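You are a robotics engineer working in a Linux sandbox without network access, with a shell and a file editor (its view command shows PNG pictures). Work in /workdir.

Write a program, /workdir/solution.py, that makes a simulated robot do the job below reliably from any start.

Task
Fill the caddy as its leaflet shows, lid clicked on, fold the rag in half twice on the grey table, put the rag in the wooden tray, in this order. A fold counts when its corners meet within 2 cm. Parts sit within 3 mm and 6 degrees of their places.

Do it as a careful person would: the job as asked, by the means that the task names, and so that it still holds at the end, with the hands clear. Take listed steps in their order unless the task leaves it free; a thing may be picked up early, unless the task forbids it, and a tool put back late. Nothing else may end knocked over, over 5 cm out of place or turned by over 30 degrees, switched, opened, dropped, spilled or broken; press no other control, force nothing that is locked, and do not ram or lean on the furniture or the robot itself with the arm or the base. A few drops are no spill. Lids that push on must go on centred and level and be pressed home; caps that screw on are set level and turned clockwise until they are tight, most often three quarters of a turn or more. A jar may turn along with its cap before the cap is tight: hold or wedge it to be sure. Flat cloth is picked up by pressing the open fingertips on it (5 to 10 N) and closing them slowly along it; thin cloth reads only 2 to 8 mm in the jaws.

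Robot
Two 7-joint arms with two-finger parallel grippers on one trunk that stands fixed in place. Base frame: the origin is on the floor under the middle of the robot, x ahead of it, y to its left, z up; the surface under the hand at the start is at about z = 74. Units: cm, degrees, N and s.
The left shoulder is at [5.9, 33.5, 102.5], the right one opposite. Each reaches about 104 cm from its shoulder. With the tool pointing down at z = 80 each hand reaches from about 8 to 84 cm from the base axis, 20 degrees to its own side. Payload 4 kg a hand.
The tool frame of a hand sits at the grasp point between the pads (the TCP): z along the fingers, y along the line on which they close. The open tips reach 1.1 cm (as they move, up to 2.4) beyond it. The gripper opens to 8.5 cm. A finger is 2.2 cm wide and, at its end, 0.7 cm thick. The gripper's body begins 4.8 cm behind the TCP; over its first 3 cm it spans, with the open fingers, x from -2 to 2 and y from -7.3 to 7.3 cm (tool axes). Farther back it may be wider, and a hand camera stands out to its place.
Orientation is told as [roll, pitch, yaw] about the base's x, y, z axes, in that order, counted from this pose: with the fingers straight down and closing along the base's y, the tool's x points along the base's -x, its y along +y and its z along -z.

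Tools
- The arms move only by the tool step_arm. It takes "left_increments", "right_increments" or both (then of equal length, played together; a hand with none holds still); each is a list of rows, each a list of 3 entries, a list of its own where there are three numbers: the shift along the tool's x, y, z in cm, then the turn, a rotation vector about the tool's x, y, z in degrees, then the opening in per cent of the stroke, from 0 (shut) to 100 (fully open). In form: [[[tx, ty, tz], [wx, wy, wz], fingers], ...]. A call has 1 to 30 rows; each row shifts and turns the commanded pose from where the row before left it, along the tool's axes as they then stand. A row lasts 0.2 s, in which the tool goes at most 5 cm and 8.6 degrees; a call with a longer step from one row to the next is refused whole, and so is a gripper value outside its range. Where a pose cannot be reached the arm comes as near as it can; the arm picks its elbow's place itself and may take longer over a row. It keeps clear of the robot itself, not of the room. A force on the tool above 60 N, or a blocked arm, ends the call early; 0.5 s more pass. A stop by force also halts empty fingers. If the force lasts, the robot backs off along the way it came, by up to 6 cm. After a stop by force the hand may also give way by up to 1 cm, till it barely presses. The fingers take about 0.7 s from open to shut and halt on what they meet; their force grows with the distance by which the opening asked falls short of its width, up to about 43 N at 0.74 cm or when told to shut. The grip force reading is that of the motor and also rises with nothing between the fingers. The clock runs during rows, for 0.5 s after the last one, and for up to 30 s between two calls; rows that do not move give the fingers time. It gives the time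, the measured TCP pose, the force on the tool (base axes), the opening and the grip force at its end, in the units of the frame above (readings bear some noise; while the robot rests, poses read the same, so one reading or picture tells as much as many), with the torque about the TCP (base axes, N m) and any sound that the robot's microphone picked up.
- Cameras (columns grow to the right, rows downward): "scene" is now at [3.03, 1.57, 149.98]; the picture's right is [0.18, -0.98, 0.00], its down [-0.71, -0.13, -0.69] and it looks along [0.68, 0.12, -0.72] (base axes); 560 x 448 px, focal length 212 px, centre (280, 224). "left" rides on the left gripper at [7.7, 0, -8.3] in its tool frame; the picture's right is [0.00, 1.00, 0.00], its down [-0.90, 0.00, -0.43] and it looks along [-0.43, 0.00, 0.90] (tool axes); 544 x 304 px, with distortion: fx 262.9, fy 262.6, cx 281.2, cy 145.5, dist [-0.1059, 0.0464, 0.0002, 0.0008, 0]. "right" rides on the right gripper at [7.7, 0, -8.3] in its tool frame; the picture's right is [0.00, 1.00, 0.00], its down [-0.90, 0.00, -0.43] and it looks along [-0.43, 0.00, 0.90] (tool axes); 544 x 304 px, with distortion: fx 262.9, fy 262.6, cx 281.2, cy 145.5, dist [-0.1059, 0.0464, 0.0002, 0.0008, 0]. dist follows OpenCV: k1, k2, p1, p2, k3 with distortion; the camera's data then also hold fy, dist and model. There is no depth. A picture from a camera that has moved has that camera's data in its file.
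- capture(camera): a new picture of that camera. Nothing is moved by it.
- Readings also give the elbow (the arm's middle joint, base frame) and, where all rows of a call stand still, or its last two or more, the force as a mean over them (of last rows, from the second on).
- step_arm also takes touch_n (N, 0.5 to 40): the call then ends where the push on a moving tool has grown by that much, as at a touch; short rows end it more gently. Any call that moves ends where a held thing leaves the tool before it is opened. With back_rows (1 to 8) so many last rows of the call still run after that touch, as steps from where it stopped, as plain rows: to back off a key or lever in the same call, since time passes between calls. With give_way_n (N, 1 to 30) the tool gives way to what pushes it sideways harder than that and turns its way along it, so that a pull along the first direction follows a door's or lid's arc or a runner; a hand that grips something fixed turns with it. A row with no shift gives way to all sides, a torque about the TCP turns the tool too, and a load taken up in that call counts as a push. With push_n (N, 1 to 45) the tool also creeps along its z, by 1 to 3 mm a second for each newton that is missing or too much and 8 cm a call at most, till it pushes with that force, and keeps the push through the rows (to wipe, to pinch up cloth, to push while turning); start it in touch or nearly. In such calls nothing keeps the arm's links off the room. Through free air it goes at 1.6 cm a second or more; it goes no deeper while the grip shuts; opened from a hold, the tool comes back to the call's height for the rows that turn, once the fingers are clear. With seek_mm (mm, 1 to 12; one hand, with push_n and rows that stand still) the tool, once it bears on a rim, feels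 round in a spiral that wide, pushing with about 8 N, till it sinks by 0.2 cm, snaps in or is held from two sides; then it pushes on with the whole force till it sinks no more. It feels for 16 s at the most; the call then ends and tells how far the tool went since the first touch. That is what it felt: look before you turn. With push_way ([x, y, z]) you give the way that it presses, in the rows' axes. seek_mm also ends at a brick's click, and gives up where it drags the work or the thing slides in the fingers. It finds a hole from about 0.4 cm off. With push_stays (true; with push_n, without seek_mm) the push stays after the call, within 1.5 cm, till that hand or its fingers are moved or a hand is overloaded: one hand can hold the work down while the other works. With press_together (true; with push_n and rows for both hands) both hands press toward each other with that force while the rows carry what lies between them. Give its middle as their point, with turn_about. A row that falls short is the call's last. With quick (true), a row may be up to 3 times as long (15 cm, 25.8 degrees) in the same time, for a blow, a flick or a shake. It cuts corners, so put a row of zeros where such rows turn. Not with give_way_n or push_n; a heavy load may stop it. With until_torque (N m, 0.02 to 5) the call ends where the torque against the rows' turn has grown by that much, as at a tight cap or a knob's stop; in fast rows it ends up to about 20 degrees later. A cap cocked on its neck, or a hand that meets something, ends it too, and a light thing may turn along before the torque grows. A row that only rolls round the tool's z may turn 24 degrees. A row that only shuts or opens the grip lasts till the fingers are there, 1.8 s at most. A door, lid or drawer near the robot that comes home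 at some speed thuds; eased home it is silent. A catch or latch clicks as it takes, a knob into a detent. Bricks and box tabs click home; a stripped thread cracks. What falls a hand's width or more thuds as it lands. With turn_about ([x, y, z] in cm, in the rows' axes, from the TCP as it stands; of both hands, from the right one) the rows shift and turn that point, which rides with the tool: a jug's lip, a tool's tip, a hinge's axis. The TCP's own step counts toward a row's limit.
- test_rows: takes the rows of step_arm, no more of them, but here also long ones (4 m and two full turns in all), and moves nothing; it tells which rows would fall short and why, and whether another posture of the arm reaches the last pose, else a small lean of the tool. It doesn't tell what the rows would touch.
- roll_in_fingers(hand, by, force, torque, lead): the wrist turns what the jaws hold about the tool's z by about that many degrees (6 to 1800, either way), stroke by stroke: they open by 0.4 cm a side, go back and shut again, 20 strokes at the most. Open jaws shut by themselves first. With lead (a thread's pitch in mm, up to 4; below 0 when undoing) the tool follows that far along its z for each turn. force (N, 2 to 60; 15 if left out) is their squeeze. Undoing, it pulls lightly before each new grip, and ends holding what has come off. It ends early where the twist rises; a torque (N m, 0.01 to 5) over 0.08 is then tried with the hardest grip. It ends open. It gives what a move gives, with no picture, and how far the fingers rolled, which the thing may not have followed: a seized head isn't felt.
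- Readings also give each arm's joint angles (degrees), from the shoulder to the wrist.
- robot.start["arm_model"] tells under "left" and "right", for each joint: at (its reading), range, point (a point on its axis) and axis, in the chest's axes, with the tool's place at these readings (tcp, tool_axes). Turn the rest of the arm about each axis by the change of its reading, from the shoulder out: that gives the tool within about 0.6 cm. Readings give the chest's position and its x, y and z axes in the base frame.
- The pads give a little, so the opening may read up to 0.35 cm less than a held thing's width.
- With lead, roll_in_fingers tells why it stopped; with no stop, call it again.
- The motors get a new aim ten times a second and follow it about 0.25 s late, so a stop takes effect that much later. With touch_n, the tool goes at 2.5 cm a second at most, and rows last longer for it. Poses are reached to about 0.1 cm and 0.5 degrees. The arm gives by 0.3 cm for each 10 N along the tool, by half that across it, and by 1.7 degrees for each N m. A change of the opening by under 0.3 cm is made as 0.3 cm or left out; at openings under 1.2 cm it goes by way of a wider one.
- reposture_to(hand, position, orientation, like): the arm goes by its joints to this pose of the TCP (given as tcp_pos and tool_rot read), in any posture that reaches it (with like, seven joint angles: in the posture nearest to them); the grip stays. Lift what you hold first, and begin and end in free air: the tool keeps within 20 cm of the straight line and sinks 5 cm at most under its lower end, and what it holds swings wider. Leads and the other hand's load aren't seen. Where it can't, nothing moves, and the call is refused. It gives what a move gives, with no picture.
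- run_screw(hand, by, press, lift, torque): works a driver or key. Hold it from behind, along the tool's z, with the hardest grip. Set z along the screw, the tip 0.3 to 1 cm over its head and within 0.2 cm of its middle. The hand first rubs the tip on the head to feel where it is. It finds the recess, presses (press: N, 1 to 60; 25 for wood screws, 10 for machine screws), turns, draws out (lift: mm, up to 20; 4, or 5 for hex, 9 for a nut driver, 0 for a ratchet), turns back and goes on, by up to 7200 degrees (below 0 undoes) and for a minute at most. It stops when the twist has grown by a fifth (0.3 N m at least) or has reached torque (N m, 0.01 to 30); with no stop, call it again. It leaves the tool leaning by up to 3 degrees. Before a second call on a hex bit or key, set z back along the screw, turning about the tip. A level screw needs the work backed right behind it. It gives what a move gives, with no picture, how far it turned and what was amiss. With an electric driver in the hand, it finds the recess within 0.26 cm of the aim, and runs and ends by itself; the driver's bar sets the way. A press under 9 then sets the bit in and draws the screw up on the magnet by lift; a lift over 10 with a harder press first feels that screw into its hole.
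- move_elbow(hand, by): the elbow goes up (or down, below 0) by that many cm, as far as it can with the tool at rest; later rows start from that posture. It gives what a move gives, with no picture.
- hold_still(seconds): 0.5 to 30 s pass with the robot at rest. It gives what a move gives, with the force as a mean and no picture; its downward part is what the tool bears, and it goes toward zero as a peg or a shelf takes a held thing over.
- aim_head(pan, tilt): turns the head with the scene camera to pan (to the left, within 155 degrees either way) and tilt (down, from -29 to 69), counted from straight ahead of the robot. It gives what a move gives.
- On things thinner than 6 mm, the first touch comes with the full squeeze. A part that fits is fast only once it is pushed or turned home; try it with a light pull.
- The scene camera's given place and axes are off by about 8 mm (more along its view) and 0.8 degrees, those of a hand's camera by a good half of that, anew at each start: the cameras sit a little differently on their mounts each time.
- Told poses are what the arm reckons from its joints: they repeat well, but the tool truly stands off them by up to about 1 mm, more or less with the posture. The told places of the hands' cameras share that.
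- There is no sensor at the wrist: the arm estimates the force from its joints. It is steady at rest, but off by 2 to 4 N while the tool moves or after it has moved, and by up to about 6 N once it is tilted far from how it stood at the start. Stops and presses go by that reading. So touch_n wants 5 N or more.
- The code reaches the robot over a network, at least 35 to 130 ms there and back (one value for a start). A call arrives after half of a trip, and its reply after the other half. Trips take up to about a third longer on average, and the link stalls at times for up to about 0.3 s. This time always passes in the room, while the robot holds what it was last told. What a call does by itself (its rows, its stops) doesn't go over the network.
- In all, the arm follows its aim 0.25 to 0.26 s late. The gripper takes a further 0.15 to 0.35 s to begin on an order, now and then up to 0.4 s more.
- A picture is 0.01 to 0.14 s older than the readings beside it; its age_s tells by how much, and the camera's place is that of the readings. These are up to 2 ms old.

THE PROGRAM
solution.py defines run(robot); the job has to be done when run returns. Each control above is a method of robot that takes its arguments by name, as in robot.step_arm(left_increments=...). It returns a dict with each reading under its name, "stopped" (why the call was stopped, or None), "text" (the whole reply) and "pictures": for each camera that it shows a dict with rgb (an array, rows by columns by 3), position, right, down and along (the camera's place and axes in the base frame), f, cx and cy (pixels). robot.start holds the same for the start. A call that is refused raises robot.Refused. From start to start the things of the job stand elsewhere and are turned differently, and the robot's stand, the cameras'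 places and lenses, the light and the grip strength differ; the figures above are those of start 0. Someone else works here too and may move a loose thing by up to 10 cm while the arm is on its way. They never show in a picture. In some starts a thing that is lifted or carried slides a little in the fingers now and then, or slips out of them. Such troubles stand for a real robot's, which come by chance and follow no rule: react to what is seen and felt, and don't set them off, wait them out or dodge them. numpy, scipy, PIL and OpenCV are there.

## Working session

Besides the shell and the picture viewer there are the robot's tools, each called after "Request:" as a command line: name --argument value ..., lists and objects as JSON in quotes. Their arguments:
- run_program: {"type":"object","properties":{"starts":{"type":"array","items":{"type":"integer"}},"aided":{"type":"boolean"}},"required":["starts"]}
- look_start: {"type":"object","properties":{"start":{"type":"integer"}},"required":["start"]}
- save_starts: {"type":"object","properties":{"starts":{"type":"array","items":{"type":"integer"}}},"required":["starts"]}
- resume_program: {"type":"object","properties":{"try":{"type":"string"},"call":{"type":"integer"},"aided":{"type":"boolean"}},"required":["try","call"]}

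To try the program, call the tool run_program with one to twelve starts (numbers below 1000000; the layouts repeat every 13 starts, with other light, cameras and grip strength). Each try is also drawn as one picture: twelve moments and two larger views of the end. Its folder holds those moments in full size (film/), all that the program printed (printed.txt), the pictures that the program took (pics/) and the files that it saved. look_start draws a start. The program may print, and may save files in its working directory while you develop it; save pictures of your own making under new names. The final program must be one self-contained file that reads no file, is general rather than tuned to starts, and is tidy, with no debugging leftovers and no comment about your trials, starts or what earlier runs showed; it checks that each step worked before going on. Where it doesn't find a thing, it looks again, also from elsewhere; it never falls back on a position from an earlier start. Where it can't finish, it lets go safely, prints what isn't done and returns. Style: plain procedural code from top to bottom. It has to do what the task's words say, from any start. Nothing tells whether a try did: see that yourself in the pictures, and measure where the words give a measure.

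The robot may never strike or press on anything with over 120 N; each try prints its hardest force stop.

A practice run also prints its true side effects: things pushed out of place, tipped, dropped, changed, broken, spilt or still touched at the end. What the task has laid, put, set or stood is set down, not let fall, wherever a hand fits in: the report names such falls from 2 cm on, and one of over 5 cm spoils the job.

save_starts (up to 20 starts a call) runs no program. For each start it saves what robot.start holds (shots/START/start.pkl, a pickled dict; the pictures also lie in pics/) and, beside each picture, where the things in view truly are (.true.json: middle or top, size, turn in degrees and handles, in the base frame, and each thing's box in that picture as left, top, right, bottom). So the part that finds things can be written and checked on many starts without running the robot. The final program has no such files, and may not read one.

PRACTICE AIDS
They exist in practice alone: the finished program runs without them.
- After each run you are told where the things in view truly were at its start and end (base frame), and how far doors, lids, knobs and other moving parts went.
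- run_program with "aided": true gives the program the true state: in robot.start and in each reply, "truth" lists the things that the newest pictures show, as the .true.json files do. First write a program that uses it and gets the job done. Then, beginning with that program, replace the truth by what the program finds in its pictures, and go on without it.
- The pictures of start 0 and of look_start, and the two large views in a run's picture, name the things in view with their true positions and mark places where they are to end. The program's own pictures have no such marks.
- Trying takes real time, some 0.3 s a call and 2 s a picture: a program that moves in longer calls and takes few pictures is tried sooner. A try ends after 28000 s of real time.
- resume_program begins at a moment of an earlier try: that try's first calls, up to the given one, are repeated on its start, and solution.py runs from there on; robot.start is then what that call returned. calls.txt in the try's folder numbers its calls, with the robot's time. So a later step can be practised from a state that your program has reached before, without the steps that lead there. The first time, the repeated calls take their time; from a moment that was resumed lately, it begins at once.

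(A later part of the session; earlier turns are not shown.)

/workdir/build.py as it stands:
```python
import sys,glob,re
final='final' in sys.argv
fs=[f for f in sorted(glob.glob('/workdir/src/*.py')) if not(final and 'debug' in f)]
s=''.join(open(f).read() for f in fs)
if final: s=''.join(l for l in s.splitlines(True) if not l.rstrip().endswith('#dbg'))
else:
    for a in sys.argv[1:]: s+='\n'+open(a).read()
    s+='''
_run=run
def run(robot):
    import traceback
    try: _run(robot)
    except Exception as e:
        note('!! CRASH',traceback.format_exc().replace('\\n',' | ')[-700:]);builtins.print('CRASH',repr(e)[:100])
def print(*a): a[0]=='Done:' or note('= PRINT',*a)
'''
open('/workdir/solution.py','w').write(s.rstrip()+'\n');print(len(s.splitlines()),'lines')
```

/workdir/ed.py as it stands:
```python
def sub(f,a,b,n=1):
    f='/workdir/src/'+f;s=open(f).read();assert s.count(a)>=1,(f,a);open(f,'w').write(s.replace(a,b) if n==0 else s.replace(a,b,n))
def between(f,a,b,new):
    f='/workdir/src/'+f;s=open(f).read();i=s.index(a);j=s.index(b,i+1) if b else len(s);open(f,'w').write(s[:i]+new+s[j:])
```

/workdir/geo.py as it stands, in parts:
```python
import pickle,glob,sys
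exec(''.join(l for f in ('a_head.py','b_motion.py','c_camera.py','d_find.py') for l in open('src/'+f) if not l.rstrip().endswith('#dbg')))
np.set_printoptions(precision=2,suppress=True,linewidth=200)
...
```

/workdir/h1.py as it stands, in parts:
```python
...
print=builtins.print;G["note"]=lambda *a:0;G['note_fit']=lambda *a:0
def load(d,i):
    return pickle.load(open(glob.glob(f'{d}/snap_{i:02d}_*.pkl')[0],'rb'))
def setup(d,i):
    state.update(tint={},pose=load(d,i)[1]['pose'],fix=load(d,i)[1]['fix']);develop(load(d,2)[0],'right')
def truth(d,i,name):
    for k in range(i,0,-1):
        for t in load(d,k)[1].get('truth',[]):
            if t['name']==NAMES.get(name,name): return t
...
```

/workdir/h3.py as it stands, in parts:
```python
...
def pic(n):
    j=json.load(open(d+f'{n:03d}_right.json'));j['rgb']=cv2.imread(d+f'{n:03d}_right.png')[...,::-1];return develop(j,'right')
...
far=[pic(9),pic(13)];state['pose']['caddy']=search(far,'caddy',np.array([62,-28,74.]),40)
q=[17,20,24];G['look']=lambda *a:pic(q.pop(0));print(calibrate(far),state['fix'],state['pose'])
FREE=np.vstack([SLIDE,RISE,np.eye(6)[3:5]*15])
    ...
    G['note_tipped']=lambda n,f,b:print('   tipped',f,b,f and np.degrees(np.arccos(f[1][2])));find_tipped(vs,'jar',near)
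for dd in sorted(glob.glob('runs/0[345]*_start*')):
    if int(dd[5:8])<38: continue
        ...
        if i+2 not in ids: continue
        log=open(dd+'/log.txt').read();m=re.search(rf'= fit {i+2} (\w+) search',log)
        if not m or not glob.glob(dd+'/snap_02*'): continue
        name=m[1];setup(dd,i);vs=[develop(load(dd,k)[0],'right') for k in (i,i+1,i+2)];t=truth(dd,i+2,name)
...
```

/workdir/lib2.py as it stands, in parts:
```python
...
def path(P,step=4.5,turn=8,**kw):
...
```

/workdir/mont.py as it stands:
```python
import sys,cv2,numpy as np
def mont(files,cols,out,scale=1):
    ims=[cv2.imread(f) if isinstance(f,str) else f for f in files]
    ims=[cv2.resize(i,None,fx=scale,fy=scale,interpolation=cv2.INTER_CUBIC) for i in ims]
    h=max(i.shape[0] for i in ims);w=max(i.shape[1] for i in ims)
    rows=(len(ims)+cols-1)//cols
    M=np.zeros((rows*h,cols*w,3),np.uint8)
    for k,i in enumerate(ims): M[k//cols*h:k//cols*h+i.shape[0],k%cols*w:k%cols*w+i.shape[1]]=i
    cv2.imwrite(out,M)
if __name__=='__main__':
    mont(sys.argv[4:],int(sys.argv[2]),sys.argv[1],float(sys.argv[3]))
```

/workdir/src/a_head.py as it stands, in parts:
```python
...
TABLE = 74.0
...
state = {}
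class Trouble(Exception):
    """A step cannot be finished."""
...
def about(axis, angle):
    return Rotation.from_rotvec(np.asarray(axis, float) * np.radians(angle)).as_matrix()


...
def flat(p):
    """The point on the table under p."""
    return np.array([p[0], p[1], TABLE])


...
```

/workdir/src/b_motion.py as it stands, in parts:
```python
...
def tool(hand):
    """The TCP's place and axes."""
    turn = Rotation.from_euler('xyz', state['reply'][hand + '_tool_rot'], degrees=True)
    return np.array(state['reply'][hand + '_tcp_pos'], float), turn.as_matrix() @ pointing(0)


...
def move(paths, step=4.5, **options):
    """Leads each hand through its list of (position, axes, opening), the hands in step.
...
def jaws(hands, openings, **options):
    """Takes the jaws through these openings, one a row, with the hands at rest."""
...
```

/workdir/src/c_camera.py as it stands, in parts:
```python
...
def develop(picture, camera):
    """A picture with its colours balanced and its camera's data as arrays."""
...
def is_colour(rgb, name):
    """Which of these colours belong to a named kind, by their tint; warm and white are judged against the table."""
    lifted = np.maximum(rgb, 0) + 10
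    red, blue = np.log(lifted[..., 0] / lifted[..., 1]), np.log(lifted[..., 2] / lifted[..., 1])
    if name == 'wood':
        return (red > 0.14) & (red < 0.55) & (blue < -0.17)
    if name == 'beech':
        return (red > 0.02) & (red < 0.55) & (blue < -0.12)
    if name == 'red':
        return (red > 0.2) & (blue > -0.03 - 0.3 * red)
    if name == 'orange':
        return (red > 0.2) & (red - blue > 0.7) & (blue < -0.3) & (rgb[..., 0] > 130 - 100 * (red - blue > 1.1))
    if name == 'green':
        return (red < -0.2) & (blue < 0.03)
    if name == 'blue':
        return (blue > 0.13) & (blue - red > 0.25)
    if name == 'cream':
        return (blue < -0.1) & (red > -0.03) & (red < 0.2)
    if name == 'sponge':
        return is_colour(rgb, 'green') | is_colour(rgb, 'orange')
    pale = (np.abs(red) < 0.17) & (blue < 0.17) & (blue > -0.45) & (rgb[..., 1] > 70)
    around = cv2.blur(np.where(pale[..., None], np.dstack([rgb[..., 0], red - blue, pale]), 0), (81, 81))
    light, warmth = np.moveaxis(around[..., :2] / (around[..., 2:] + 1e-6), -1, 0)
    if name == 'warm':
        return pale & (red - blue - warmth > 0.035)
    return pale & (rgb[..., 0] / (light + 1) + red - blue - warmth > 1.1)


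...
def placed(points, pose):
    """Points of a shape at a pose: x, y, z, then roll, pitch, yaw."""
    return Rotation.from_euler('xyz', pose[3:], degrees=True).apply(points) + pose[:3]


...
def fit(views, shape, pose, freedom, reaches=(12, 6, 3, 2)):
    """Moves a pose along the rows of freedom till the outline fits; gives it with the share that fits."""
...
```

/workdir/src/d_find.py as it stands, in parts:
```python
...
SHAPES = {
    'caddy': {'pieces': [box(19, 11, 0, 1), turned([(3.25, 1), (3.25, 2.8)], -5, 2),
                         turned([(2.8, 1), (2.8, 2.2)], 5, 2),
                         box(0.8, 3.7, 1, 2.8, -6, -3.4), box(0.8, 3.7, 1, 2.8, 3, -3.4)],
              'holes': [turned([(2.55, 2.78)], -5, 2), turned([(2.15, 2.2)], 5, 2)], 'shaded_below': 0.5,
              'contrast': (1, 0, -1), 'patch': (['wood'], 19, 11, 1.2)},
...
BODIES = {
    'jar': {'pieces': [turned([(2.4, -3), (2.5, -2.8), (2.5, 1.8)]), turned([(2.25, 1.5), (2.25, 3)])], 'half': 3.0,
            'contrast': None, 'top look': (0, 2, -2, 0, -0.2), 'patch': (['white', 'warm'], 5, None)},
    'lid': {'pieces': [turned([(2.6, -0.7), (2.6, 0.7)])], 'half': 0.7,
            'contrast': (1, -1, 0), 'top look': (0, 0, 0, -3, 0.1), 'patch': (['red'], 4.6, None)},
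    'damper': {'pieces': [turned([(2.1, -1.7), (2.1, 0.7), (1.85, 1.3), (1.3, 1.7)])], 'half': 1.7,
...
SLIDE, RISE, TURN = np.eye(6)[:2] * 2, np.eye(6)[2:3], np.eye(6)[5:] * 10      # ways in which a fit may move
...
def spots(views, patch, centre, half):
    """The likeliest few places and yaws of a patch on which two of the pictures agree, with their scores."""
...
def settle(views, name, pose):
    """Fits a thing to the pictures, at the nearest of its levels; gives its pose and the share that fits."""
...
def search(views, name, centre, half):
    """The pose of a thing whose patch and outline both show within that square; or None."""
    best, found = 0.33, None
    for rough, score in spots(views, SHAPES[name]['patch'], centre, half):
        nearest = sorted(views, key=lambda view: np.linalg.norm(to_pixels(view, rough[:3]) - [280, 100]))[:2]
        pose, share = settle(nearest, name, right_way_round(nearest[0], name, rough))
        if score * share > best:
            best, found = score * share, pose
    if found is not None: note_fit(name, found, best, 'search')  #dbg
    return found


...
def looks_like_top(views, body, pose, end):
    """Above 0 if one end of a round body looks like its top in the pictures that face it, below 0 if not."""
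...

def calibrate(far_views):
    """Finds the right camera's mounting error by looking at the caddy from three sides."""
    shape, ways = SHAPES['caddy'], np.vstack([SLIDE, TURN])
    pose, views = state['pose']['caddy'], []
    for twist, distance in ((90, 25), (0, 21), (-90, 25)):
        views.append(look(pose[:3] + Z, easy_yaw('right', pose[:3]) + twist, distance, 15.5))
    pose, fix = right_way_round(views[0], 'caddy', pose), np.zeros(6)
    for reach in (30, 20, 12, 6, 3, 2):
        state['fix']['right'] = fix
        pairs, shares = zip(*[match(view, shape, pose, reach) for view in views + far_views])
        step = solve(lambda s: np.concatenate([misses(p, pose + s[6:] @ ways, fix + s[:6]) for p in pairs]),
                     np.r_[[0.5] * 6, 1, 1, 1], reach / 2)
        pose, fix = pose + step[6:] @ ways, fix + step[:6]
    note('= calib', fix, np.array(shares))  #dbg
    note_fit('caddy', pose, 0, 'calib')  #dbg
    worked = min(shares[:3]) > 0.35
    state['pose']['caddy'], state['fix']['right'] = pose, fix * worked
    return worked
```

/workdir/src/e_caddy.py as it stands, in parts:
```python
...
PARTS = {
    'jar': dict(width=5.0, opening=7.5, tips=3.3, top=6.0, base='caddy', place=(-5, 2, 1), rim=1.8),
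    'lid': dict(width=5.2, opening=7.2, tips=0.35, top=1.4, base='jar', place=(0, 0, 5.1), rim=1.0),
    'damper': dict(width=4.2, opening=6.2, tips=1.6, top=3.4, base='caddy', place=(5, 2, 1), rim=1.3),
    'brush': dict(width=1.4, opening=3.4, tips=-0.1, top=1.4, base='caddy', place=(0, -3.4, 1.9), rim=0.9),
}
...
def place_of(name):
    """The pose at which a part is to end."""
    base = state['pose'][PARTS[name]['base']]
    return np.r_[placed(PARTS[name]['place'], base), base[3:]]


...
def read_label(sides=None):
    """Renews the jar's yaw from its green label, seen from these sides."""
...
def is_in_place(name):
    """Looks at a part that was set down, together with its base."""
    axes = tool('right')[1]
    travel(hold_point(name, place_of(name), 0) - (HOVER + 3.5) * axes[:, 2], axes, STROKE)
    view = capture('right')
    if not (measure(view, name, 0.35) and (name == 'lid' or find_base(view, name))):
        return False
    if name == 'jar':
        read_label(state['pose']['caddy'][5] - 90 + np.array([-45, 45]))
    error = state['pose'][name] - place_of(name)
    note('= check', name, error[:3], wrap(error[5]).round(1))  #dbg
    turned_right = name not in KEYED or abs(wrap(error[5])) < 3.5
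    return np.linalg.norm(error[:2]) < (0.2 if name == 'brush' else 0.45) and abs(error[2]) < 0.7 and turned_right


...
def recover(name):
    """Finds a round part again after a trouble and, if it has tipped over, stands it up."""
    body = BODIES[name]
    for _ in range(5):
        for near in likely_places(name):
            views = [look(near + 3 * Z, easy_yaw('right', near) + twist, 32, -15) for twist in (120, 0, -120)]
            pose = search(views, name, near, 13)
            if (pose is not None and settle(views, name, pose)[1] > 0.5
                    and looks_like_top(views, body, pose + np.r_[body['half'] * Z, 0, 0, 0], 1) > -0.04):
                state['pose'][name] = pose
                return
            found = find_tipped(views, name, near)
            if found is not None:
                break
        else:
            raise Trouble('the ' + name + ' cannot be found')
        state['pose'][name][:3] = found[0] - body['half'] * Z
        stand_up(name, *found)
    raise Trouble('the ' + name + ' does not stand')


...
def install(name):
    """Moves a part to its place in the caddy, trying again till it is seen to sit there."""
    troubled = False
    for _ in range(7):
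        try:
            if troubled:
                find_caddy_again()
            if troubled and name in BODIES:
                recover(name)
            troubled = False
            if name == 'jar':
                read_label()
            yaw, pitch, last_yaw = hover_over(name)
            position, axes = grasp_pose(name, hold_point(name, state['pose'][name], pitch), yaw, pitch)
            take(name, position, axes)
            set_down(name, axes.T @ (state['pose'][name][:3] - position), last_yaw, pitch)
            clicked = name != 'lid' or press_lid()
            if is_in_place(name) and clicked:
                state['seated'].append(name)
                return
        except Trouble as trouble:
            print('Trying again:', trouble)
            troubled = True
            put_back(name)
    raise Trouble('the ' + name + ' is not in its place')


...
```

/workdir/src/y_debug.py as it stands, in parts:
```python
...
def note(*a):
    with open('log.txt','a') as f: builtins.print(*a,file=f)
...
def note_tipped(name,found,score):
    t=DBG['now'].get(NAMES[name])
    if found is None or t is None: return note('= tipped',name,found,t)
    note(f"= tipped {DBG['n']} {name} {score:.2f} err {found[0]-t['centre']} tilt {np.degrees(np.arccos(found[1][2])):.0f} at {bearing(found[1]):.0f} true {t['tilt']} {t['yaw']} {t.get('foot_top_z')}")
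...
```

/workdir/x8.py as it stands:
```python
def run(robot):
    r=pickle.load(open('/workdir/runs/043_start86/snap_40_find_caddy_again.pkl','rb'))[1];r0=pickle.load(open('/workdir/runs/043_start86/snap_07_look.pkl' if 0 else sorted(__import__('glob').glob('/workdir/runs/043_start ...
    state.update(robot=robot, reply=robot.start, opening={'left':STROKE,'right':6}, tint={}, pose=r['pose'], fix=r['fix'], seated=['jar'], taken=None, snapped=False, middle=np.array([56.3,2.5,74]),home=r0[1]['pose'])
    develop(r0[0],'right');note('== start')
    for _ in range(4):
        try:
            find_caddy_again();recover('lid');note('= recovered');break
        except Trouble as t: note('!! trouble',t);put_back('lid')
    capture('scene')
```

View /workdir/v/a.png

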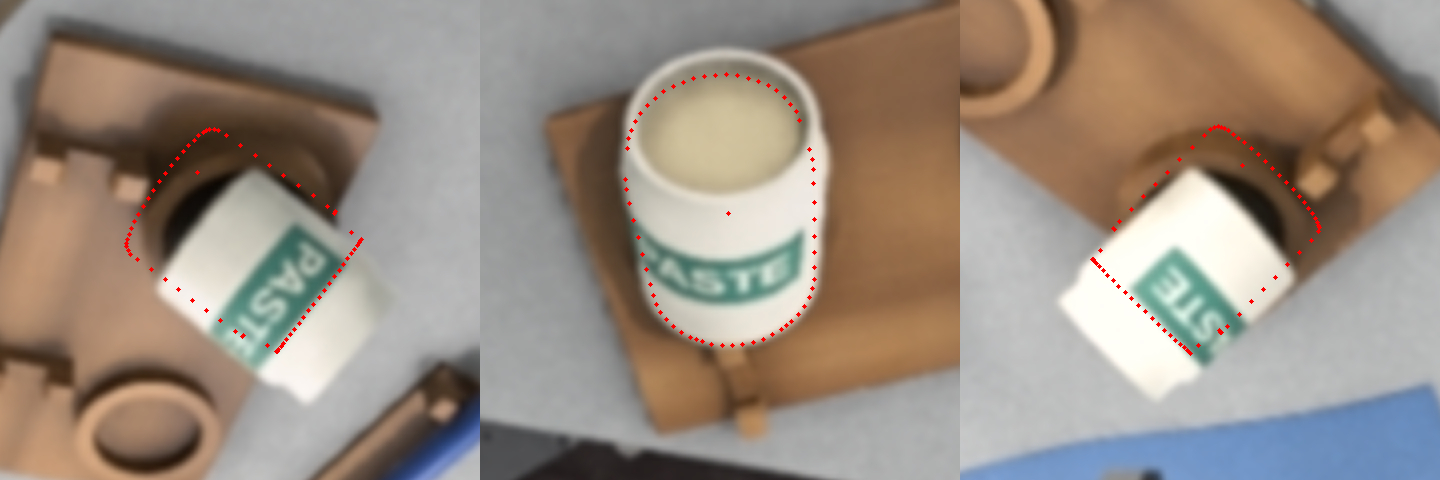

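```bash
cd /workdir && cat > h5.py <<'E'
import sys
src=open('h3.py').read().split('FREE=')[0].replace("print(calibrate(far),state['fix'],state['pose'])","calibrate(far)");exec(src)
from multiprocessing import Pool
C=[]
vs=[pic(n) for n in (101,104,108)];C.append(('107a','jar',vs,dict(state['fix']),flat(place_of('jar')),{'centre':[47,-24.2,78.9],'tilt':48}))
C.append(('107b','jar',[pic(n) for n in (188,191,195)],dict(state['fix']),flat(place_of('jar')),{'centre':[47.2,-24.4,78.7],'tilt':15}))
seen=set()
for dd in sorted(glob.glob('runs/0[345]*_start*')):
    if not os.path.exists(dd+'/log.txt') or not glob.glob(dd+'/snap_02*'): continue
    for i,name in re.findall(r'= tipped (\d+) (\w+)',open(dd+'/log.txt').read()):
        i=int(i);t=truth(dd,i,name)
        if not all(glob.glob(dd+f'/snap_{k:02d}_*') for k in(i-2,i-1,i)) or t is None: continue
        key=(name,tuple(np.round(t['centre'])),t['tilt']//10)
        if key in seen: continue
        seen.add(key);setup(dd,i)
        if 'start86' in dd and int(dd[5:8])>43: state['tint']={};develop(load('runs/043_start86',2)[0],'right')
        C.append((dd[5:]+':%d'%i,name,[develop(load(dd,k)[0],'right') for k in(i-2,i-1,i)],dict(state['fix']),flat(np.array(t['centre']))+[2,1,0],t))
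pickle.dump(C,open('/tmp/tipped.pkl','wb'));print(len(C),[(c[1],c[5]['tilt']) for c in C])
E
python3 h5.py
cat > h6.py <<'E'
from h1 import *
from multiprocessing import Pool
import time
C=pickle.load(open('/tmp/tipped.pkl','rb'))
for a in sys.argv[1:]: exec(open(a).read(),G)
def one(c):
    tag,name,vs,fix,near,t=c;state['fix']=fix;B=[0];G['note_tipped']=lambda n,f,b:B.append(b);t0=time.time();f=G['find_tipped'](vs,name,near)
    if f is None: return f'{tag} {name} true {t["tilt"]} NONE',1
    e=np.linalg.norm(f[0]-t['centre']);dt=np.degrees(np.arccos(f[1][2]))-t['tilt'];bad=e>.8 or abs(dt)>20
    return f'{tag} {name} true {t["tilt"]} z {t["centre"][2]} score {B[-1]:.2f} err {e:.1f} dtilt {dt:.0f} {time.time()-t0:.0f}s',bad,name,e,B[-1]
with Pool(2) as p: R=p.map(one,C,1)
for r in R:
    if r[1]: print(r[0])
for n in BODIES:
    g=np.array([r[3:] for r in R if not r[1] and r[2]==n]);print(n,len(g),'err med/max %.2f %.2f'%(np.median(g[:,0]),g[:,0].max()),'score min %.2f'%g[:,1].min())
print(R[0][0])
E
time python3 h6.py
```

```text
37 [('jar', 48), ('jar', 15), ('jar', 90), ('jar', 0), ('jar', 0), ('jar', 0), ('jar', 0), ('damper', 0), ('jar', 65), ('jar', 64), ('jar', 59), ('jar', 0), ('lid', 0), ('lid', 0), ('lid', 0), ('lid', 0), ('jar', 16), ('jar', 91), ('jar', 180), ('jar', 180), ('jar', 180), ('jar', 180), ('jar', 90), ('jar', 180), ('jar', 180), ('jar', 180), ('jar', 180), ('jar', 90), ('jar', 90), ('jar', 90), ('jar', 180), ('jar', 90), ('lid', 174), ('lid', 90), ('jar', 90), ('jar', 57), ('lid', 90)]
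107a jar true 48 z 78.9 score 0.94 err 3.7 dtilt 11 11s
034_start66:44 damper true 0 z 75.7 score 0.99 err 1.6 dtilt 29 5s
043_start90:13 jar true 90 z 76.5 score 0.86 err 1.7 dtilt 10 12s
049_start209:13 jar true 90 z 76.5 score 0.95 err 1.3 dtilt 86 12s
jar 26 err med/max 0.14 0.33 score min 1.05
lid 7 err med/max 0.21 0.30 score min 1.41Traceback (most recent call last):
  File "/workdir/h6.py", line 15, in <module>
    g=np.array([r[3:] for r in R if not r[1] and r[2]==n]);print(n,len(g),'err med/max %.2f %.2f'%(np.median(g[:,0]),g[:,0].max()),'score min %.2f'%g[:,1].min())
                                                                                                             ~^^^^^
IndexError: too many indices for array: array is 1-dimensional, but 2 were indexed

real	2m57.980s
user	5m49.034s
sys	0m0.500s
```

```bash
cd /workdir && sed -i 's/^for n in BODIES:/for n in ("jar","lid"):/' h6.py && cat > vA.py <<'E'
_ic=is_colour
def is_colour(rgb,name):
    if name=='labelled': return _ic(rgb,'white')|_ic(rgb,'warm')|_ic(rgb,'green')
    return _ic(rgb,name)
BODIES['jar']['patch']=(['white','warm','labelled'],5,None)
E
cat > vB.py <<'E'
def find_tipped(views, name, near):
    body, freedom = BODIES[name], np.vstack([SLIDE, RISE, np.eye(6)[4:] * 25])

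    def tried(pose, colours_fit):
        pose, share = fit(views, body, pose, freedom, (12, 8, 5, 3))
        score = share + colours_fit / 2 + sum(end * looks_like_top(views, body, pose, end) for end in (1, -1))
        return score * (placed(body['pieces'][0], pose)[:, 2].min() > TABLE - 0.6), tuple(pose), colours_fit

    turns = [(180, 0)] + [(tilt, yaw) for tilt in (40, 90) for yaw in range(0, 360, 45)]
    tries = [tried(np.r_[rough[:2], TABLE + height, 0, turn], colours_fit) for height in (2.7, 4.3)
             for rough, colours_fit in spots(views, body['patch'] + (height,), near, 13)[:2] for turn in turns]
    tries += [tried(np.r_[placed(0.6 * end * body['half'] * Z, pose), pose[3:]], colours_fit)
              for _, pose, colours_fit in sorted(tries)[-6:] for end in (1, -1)]
    best, pose, _ = max(tries, default=(0, None, 0))
    found = (np.array(pose[:3]), placed(Z, pose) - pose[:3]) if best > 0.8 else None
    note_tipped(name, found, best)  #dbg
    return found
E
time python3 h6.py vA.py; time python3 h6.py vB.py
```

```text
107a jar true 48 z 78.9 score 1.34 err 0.9 dtilt 7 12s
034_start66:44 damper true 0 z 75.7 score 0.99 err 1.6 dtilt 29 5s
jar 28 err med/max 0.14 0.65 score min 1.10
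lid 7 err med/max 0.21 0.30 score min 1.41
107a jar true 48 z 78.9 score 1.34 err 0.9 dtilt 7 12s
107a jar true 48 z 78.9 score 1.35 err 0.9 dtilt 11 9s
034_start66:44 damper true 0 z 75.7 score 1.03 err 1.1 dtilt 35 5s
jar 28 err med/max 0.13 0.30 score min 1.25
lid 7 err med/max 0.21 0.30 score min 1.42
107a jar true 48 z 78.9 score 1.35 err 0.9 dtilt 11 9s
real	2m44.889s
user	5m23.037s
sys	0m0.534s

real	2m34.693s
user	5m1.678s
sys	0m0.468s
```

```bash
cd /workdir && python3 - <<'E'
from ed import *
s=open('vB.py').read()
s=s.replace("def find_tipped(views, name, near):\n",'def find_tipped(views, name, near):\n    """The middle of a round part that lies anyhow near that place, and the way its top points; or None.\n\n    Its outline is fitted in many turns at the places where its colours show, the best again from along their axes.\n    """\n')
s=s.replace("turns = [(180, 0)]","turns = [(0, 0), (180, 0)]").replace("best > 0.8","best > 1")
between('d_find.py','def find_tipped','def calibrate',s+'\n\n')
sub('c_camera.py',"""    return pale & (rgb[..., 0] / (light + 1) + red - blue - warmth > 1.1)""","""    white = pale & (rgb[..., 0] / (light + 1) + red - blue - warmth > 1.1)
    return white if name == 'white' else white | is_colour(rgb, 'warm') | is_colour(rgb, 'green')""")
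sub('d_find.py',"(['white', 'warm'], 5, None)","(['white', 'warm', 'labelled'], 5, None)")
sub('d_find.py','''    """The pose of a thing whose patch and outline both show within that square; or None."""
''','''    """The pose of a thing whose patch and outline both show within that square; or None.

    The pale jar's outline is faint from afar, so a clear patch in two pictures is enough for it.
    """
''')
sub('d_find.py','''        if score * share > best:
''','''        if name == 'jar' and len(views) > 1 and (share < 0.45 or np.linalg.norm((pose - rough)[:2]) > 1):
            pose, share = rough, 0.45
        if score * share > best:
''')
sub('e_caddy.py',"settle(views, name, pose)[1] > 0.5\n","settle(views, name, pose)[1] > 0.65\n")
sub('e_caddy.py',"for _ in range(7):","for _ in range(9):")
E
sed -n '/^def right_way_round/,/^def settle/p' src/d_find.py | tail -5; python3 build.py
cat > h7.py <<'E'
from h1 import *
rng=np.random.default_rng(0);R={k:[] for k in [(8,4,2),(12,6,3,2)]}
for d in sorted(glob.glob('runs/049_start*')+glob.glob('runs/051_start*')+glob.glob('runs/043_start*')):
    for f in sorted(glob.glob(d+'/snap_*read_label.pkl'))[:2]:
        i=int(f.split('snap_')[1][:2]);setup(d,i);t=truth(d,i,'jar');v=develop(load(d,i)[0],'right');c=np.r_[t['centre'][:2],t['centre'][2]-3,0,0,0]
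        if np.linalg.norm(state['pose']['jar'][:2]-c[:2])>1: continue
        for a in range(0,360,90):
            p0=c+np.r_[about(Z,a+20)@X*.6,0,0,0]
            for k in R:
                p,s=fit([v],SHAPES['jar'],p0,SLIDE,k);R[k].append((np.linalg.norm(p[:2]-c[:2]),s))
for k in R: r=np.array(R[k]);print(k,len(r),'bad',(r[:,0]>.3).sum(),'low',(r[:,1]<.5).sum(),'bad but accepted',((r[:,0]>.3)&(r[:,1]>=.5)).sum())
E
python3 h7.py
python3 - <<'E'
import glob,re,numpy as np
np.set_printoptions(precision=2,suppress=True,linewidth=200)
A=[]
for f in sorted(glob.glob('/workdir/runs/0[45]*/log.txt')):
    s=open(f).read();e=re.search(r'= END.* brush \[(.*?)\] (\S+)',s);c=re.findall(r'= check brush \[(.*?)\] (\S+)',s);p=re.findall(r'= plan brush \[(.*?)\]',s)
    if e and c: A.append(np.r_[np.array(e[1].split(),float)[:2],float(e[2]),np.linalg.norm(np.array(c[-1][0].split(),float)[:2]),len(c),np.array(p[-1].split(),float)[1:]])
A=np.array(A);print(len(A),A[:,:5].mean(0),A[:,:5].std(0));n=np.hypot(A[:,0],A[:,1]);print(np.percentile(n,[50,90,100]));print(A[np.argsort(-n)[:10]])
E
```

```text
            sample(view, to_pixels(view, tuft @ about(Z, -pose[5]) + pose[:3])), 'cream').mean())
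    return rough


def settle(views, name, pose):
1551 lines
(8, 4, 2) 228 bad 4 low 0 bad but accepted 4
(12, 6, 3, 2) 228 bad 4 low 0 bad but accepted 4
28 [-0.    0.03 -0.07  0.08  1.11] [0.09 0.06 0.37 0.05 0.31]
[0.1  0.16 0.26]
[[  0.24   0.1    0.     0.17   1.    90.96   0.   271.46]
 [  0.17  -0.04   0.     0.17   1.    70.31   0.   104.17]
 [ -0.12  -0.1    0.     0.09   2.    91.71   0.    91.75]
 [ -0.12   0.1    0.     0.08   1.   284.07   8.   271.59]
 [ -0.12   0.1    0.     0.07   1.   283.96   8.   271.36]
 [ -0.11   0.09   0.     0.13   1.    99.99   0.   116.75]
 [  0.08  -0.1   -1.     0.14   1.    90.83   0.   271.59]
 [ -0.07   0.1    0.     0.08   1.   236.07   0.   273.27]
 [  0.12   0.     0.     0.09   1.    93.38   0.   177.81]
 [ -0.06   0.1    1.     0.03   1.   266.57   0.    91.43]]
```

```bash
cd /workdir && python3 - <<'E'
from ed import *
sub('e_caddy.py',"(0.2 if name == 'brush' else 0.45)","(0.18 if name == 'brush' else 0.45)")
E
cat > x9.py <<'E'
_line_up=line_up;DONE=set()
def line_up(name,foot,last_yaw,pitch):
    position,axes,foot=_line_up(name,foot,last_yaw,pitch)
    k=int(os.getcwd().split('start')[-1]);rng=np.random.default_rng(k+len(name)+ord(name[0]))
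    if name not in DONE and (name in('jar','damper') or (name=='lid')==(k%2==0)):
        DONE.add(name);g=state['opening']['right']
        q=position+about(Z,rng.uniform(0,360))@X*rng.uniform(.6,2.2)
        move({'right':[(np.r_[q[:2],tool('right')[0][2]],axes,g),(q+(PARTS[name]['rim']+1)*Z,axes,g)]},step=2)
        t=state['taken'];state['taken']=None;jaws(['right'],[8]*4);state['taken']=t
        note('= PRINT drop',name,q-position)
        raise Trouble('test drop')
    return position,axes,foot
def fold_once(): raise SystemError('enough')
def let_go_safely(): pass
E
python3 build.py x9.py && python3 mock2.py 0 2>&1 | tail -5 | cut -c1-200
```

```text
1566 lines
= PRINT Trying again: test drop
!! CRASH Traceback (most recent call last): |   File "<string>", line 1531, in run |   File "<string>", line 1557, in fold_once | SystemError: enough | 
!! GAVE UP enough
= PRINT Stopped: enough. Not done: the first fold, the second fold, putting the rag in the tray
mock ok 0 307.6 ['jar', 'lid', 'damper', 'brush']
```

Request:
run_program --starts '[107,99,217,215,61,66]' --aided true

```text
start 107: the program ran to its end; ended at 577 s after 322 calls; force stops 0; side effects: none; picture: runs/055_start107/film.png
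truly, at the start (base frame, cm): paste caddy middle [45.9, -30.1, 75.4], turned -63.0 degrees; paste jar middle [67.7, -31.6, 77.0], turned 69.0 degrees; sponge damper middle [80.6, -36.9, 75.7], turned -163.0 degrees; round brush middle [60.0, -30.7, 75.9], turned -80.0 degrees; jar lid middle [69.1, -44.3, 74.7], turned 120.0 degrees; rag middle [56.0, 3.4, 74.1], its own corners [[40.9, 22.5, 74.1], [40.2, -13.7, 74.1], [70.2, -15.1, 74.1], [70.9, 21.1, 74.3]], 100% lying open; grey table top [65.3, 1.0, 74.0], turned -90.0 degrees; wooden tray top [54.3, 36.5, 74.5], turned -90.0 degrees; brush rest middle [59.6, -29.3, 74.9], turned -80.0 degrees; wooden tray middle [54.3, 36.5, 75.5], turned -90.0 degrees; leaflet middle [83.9, 7.4, 87.3], turned -91.0 degrees
truly, at the end (base frame, cm): paste caddy middle [45.9, -30.0, 75.4], turned -63.0 degrees; paste jar middle [45.4, -24.6, 78.0], turned -63.0 degrees; sponge damper middle [49.9, -33.5, 76.7], turned 146.0 degrees; round brush middle [42.9, -31.6, 76.6], turned -63.0 degrees; jar lid middle [45.4, -24.6, 80.8], turned 139.0 degrees; rag middle [56.0, 3.4, 74.1], its own corners [[40.9, 22.5, 74.1], [40.2, -13.7, 74.1], [70.2, -15.1, 74.1], [70.9, 21.1, 74.3]], 100% lying open; grey table top [65.3, 1.0, 74.0], turned -90.0 degrees; wooden tray top [54.3, 36.5, 74.5], turned -90.0 degrees; brush rest middle [59.6, -29.3, 74.9], turned -80.0 degrees; wooden tray middle [54.3, 36.5, 75.5], turned -90.0 degrees

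start 99: the program ran to its end; ended at 725 s after 351 calls; force stops 0; side effects: none; picture: runs/055_start99/film.png
truly, at the start (base frame, cm): paste caddy middle [46.1, -33.7, 75.4], turned 92.0 degrees; paste jar middle [72.5, -24.0, 77.0], turned 106.0 degrees; sponge damper middle [58.5, -22.7, 75.7], turned -50.0 degrees; round brush middle [64.3, -35.4, 75.9], turned -94.0 degrees; jar lid middle [85.3, -22.6, 74.7], turned 16.0 degrees; rag middle [56.3, 2.5, 74.1], its own corners [[40.9, 21.4, 74.1], [40.8, -14.8, 74.1], [70.8, -15.8, 74.1], [70.9, 20.4, 74.3]], 100% lying open; grey table top [65.3, 1.0, 74.0], turned -90.0 degrees; wooden tray top [54.3, 36.5, 74.5], turned -90.0 degrees; brush rest middle [64.3, -33.9, 74.9], turned -94.0 degrees; wooden tray middle [54.3, 36.5, 75.5], turned -90.0 degrees; leaflet middle [83.0, 8.5, 87.3], turned -92.0 degrees
truly, at the end (base frame, cm): paste caddy middle [45.4, -33.0, 75.4], turned 89.0 degrees; paste jar middle [43.4, -38.0, 78.0], turned 90.0 degrees; sponge damper middle [43.5, -28.0, 76.7], turned 29.0 degrees; round brush middle [48.7, -33.0, 76.6], turned 89.0 degrees; jar lid middle [43.4, -38.0, 80.8], turned -25.0 degrees; rag middle [56.3, 2.5, 74.1], its own corners [[40.9, 21.4, 74.1], [40.8, -14.8, 74.1], [70.8, -15.8, 74.1], [70.9, 20.4, 74.3]], 100% lying open; grey table top [65.3, 1.0, 74.0], turned -90.0 degrees; wooden tray top [54.3, 36.5, 74.5], turned -90.0 degrees; brush rest middle [64.3, -33.9, 74.9], turned -94.0 degrees; wooden tray middle [54.3, 36.5, 75.5], turned -90.0 degrees

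start 217: the program ran to its end; ended at 914 s after 486 calls; force stops 0; side effects: none; picture: runs/055_start217/film.png
truly, at the start (base frame, cm): paste caddy middle [47.0, -28.0, 75.4], turned -72.0 degrees; paste jar middle [75.1, -22.7, 77.0], turned -108.0 degrees; sponge damper middle [66.7, -17.1, 75.7], turned -170.0 degrees; round brush middle [63.6, -31.2, 75.9], turned -125.0 degrees; jar lid middle [80.5, -33.9, 74.7], turned -42.0 degrees; rag middle [55.8, 8.2, 74.1], its own corners [[39.7, 26.5, 74.1], [40.9, -9.7, 74.1], [71.0, -9.5, 74.1], [69.8, 26.6, 74.3]], 100% lying open; grey table top [65.3, 6.0, 74.0], turned -90.0 degrees; wooden tray top [54.3, 41.5, 74.5], turned -90.0 degrees; brush rest middle [64.3, -29.9, 74.9], turned -125.0 degrees; wooden tray middle [54.3, 41.5, 75.5], turned -90.0 degrees
truly, at the end (base frame, cm): paste caddy middle [47.0, -28.1, 75.4], turned -72.0 degrees; paste jar middle [47.4, -22.7, 78.0], turned -72.0 degrees; sponge damper middle [50.4, -32.2, 76.7], turned -10.0 degrees; round brush middle [44.2, -30.7, 76.6], turned -72.0 degrees; jar lid middle [47.4, -22.7, 80.8], turned -24.0 degrees; rag middle [55.8, 8.2, 74.1], its own corners [[39.7, 26.5, 74.1], [40.9, -9.7, 74.1], [71.0, -9.5, 74.1], [69.8, 26.6, 74.3]], 100% lying open; grey table top [65.3, 6.0, 74.0], turned -90.0 degrees; wooden tray top [54.3, 41.5, 74.5], turned -90.0 degrees; brush rest middle [64.3, -29.9, 74.9], turned -125.0 degrees; wooden tray middle [54.3, 41.5, 75.5], turned -90.0 degrees

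start 215: the program ran to its end; ended at 410 s after 230 calls; force stops 0; side effects: none; picture: runs/055_start215/film.png
truly, at the start (base frame, cm): paste caddy middle [42.2, -37.1, 75.4], turned -98.0 degrees; paste jar middle [69.2, -37.2, 77.0], turned -102.0 degrees; sponge damper middle [78.5, -35.5, 75.7], turned 82.0 degrees; round brush middle [60.6, -34.1, 75.9], turned -71.0 degrees; jar lid middle [68.1, -47.2, 74.7], turned -97.0 degrees; rag middle [50.2, -5.3, 74.1], its own corners [[36.8, 15.0, 74.1], [33.0, -21.0, 74.1], [62.8, -24.9, 74.1], [66.5, 11.0, 74.3]], 100% lying open; grey table top [60.3, -4.0, 74.0], turned -90.0 degrees; wooden tray top [49.3, 31.5, 74.5], turned -90.0 degrees; brush rest middle [59.9, -32.8, 74.9], turned -71.0 degrees; wooden tray middle [49.3, 31.5, 75.5], turned -90.0 degrees
truly, at the end (base frame, cm): paste caddy middle [42.3, -37.1, 75.4], turned -98.0 degrees; paste jar middle [45.0, -32.4, 78.0], turned -97.0 degrees; sponge damper middle [43.6, -42.3, 76.7], turned -161.0 degrees; round brush middle [39.0, -36.8, 76.6], turned -98.0 degrees; jar lid middle [45.0, -32.4, 80.8], turned -87.0 degrees; rag middle [50.2, -5.3, 74.1], its own corners [[36.8, 15.0, 74.1], [33.0, -21.0, 74.1], [62.8, -24.9, 74.1], [66.5, 11.0, 74.3]], 100% lying open; grey table top [60.3, -4.0, 74.0], turned -90.0 degrees; wooden tray top [49.3, 31.5, 74.5], turned -90.0 degrees; brush rest middle [59.9, -32.8, 74.9], turned -71.0 degrees; wooden tray middle [49.3, 31.5, 75.5], turned -90.0 degrees

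start 61: the program ran to its end; ended at 427 s after 231 calls; force stops 0; side effects: none; picture: runs/055_start61/film.png
truly, at the start (base frame, cm): paste caddy middle [47.0, -28.0, 75.4], turned -72.0 degrees; paste jar middle [75.1, -22.7, 77.0], turned -108.0 degrees; sponge damper middle [66.7, -17.1, 75.7], turned -170.0 degrees; round brush middle [63.6, -31.2, 75.9], turned -125.0 degrees; jar lid middle [80.5, -33.9, 74.7], turned -42.0 degrees; rag middle [55.8, 8.2, 74.1], its own corners [[39.7, 26.5, 74.1], [40.9, -9.7, 74.1], [71.0, -9.5, 74.1], [69.8, 26.6, 74.3]], 100% lying open; grey table top [65.3, 6.0, 74.0], turned -90.0 degrees; wooden tray top [54.3, 41.5, 74.5], turned -90.0 degrees; brush rest middle [64.3, -29.9, 74.9], turned -125.0 degrees; leaflet middle [84.2, 18.6, 87.3], turned -87.0 degrees; wooden tray middle [54.3, 41.5, 75.5], turned -90.0 degrees
truly, at the end (base frame, cm): paste caddy middle [47.3, -27.9, 75.4], turned -72.0 degrees; paste jar middle [47.8, -22.5, 78.0], turned -70.0 degrees; sponge damper middle [50.7, -32.1, 76.7], turned 143.0 degrees; round brush middle [44.2, -29.0, 76.6], turned -72.0 degrees; jar lid middle [47.8, -22.5, 80.8], turned -31.0 degrees; rag middle [55.8, 8.2, 74.1], its own corners [[39.7, 26.5, 74.1], [40.9, -9.7, 74.1], [71.0, -9.5, 74.1], [69.8, 26.6, 74.3]], 100% lying open; grey table top [65.3, 6.0, 74.0], turned -90.0 degrees; wooden tray top [54.3, 41.5, 74.5], turned -90.0 degrees; brush rest middle [64.3, -29.9, 74.9], turned -125.0 degrees; wooden tray middle [54.3, 41.5, 75.5], turned -90.0 degrees

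start 66: the program ran to its end; ended at 803 s after 411 calls; force stops 0; side effects: none; picture: runs/055_start66/film.png
truly, at the start (base frame, cm): paste caddy middle [46.6, -33.9, 75.4], turned 108.0 degrees; paste jar middle [66.6, -29.0, 77.0], turned 3.0 degrees; sponge damper middle [69.1, -39.9, 75.7], turned -18.0 degrees; round brush middle [59.5, -38.5, 75.9], turned -86.0 degrees; jar lid middle [70.6, -48.4, 74.7], turned 173.0 degrees; rag middle [56.9, -2.7, 74.1], its own corners [[40.3, 15.1, 74.1], [42.6, -21.0, 74.1], [72.6, -19.9, 74.1], [70.3, 16.2, 74.3]], 100% lying open; grey table top [65.3, -4.0, 74.0], turned -90.0 degrees; wooden tray top [54.3, 31.5, 74.5], turned -90.0 degrees; brush rest middle [59.2, -37.1, 74.9], turned -86.0 degrees; wooden tray middle [54.3, 31.5, 75.5], turned -90.0 degrees
truly, at the end (base frame, cm): paste caddy middle [46.9, -33.7, 75.4], turned 109.0 degrees; paste jar middle [46.6, -39.0, 78.0], turned 110.0 degrees; sponge damper middle [43.4, -29.6, 76.7], turned 163.0 degrees; round brush middle [50.1, -32.7, 76.6], turned 109.0 degrees; jar lid middle [46.6, -39.0, 80.8], turned -106.0 degrees; rag middle [56.9, -2.7, 74.1], its own corners [[40.3, 15.1, 74.1], [42.6, -21.0, 74.1], [72.6, -19.9, 74.1], [70.3, 16.2, 74.3]], 100% lying open; grey table top [65.3, -4.0, 74.0], turned -90.0 degrees; wooden tray top [54.3, 31.5, 74.5], turned -90.0 degrees; brush rest middle [59.2, -37.1, 74.9], turned -87.0 degrees; wooden tray middle [54.3, 31.5, 75.5], turned -90.0 degrees; leaflet middle [83.3, -3.4, 87.3], turned -89.0 degrees
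```

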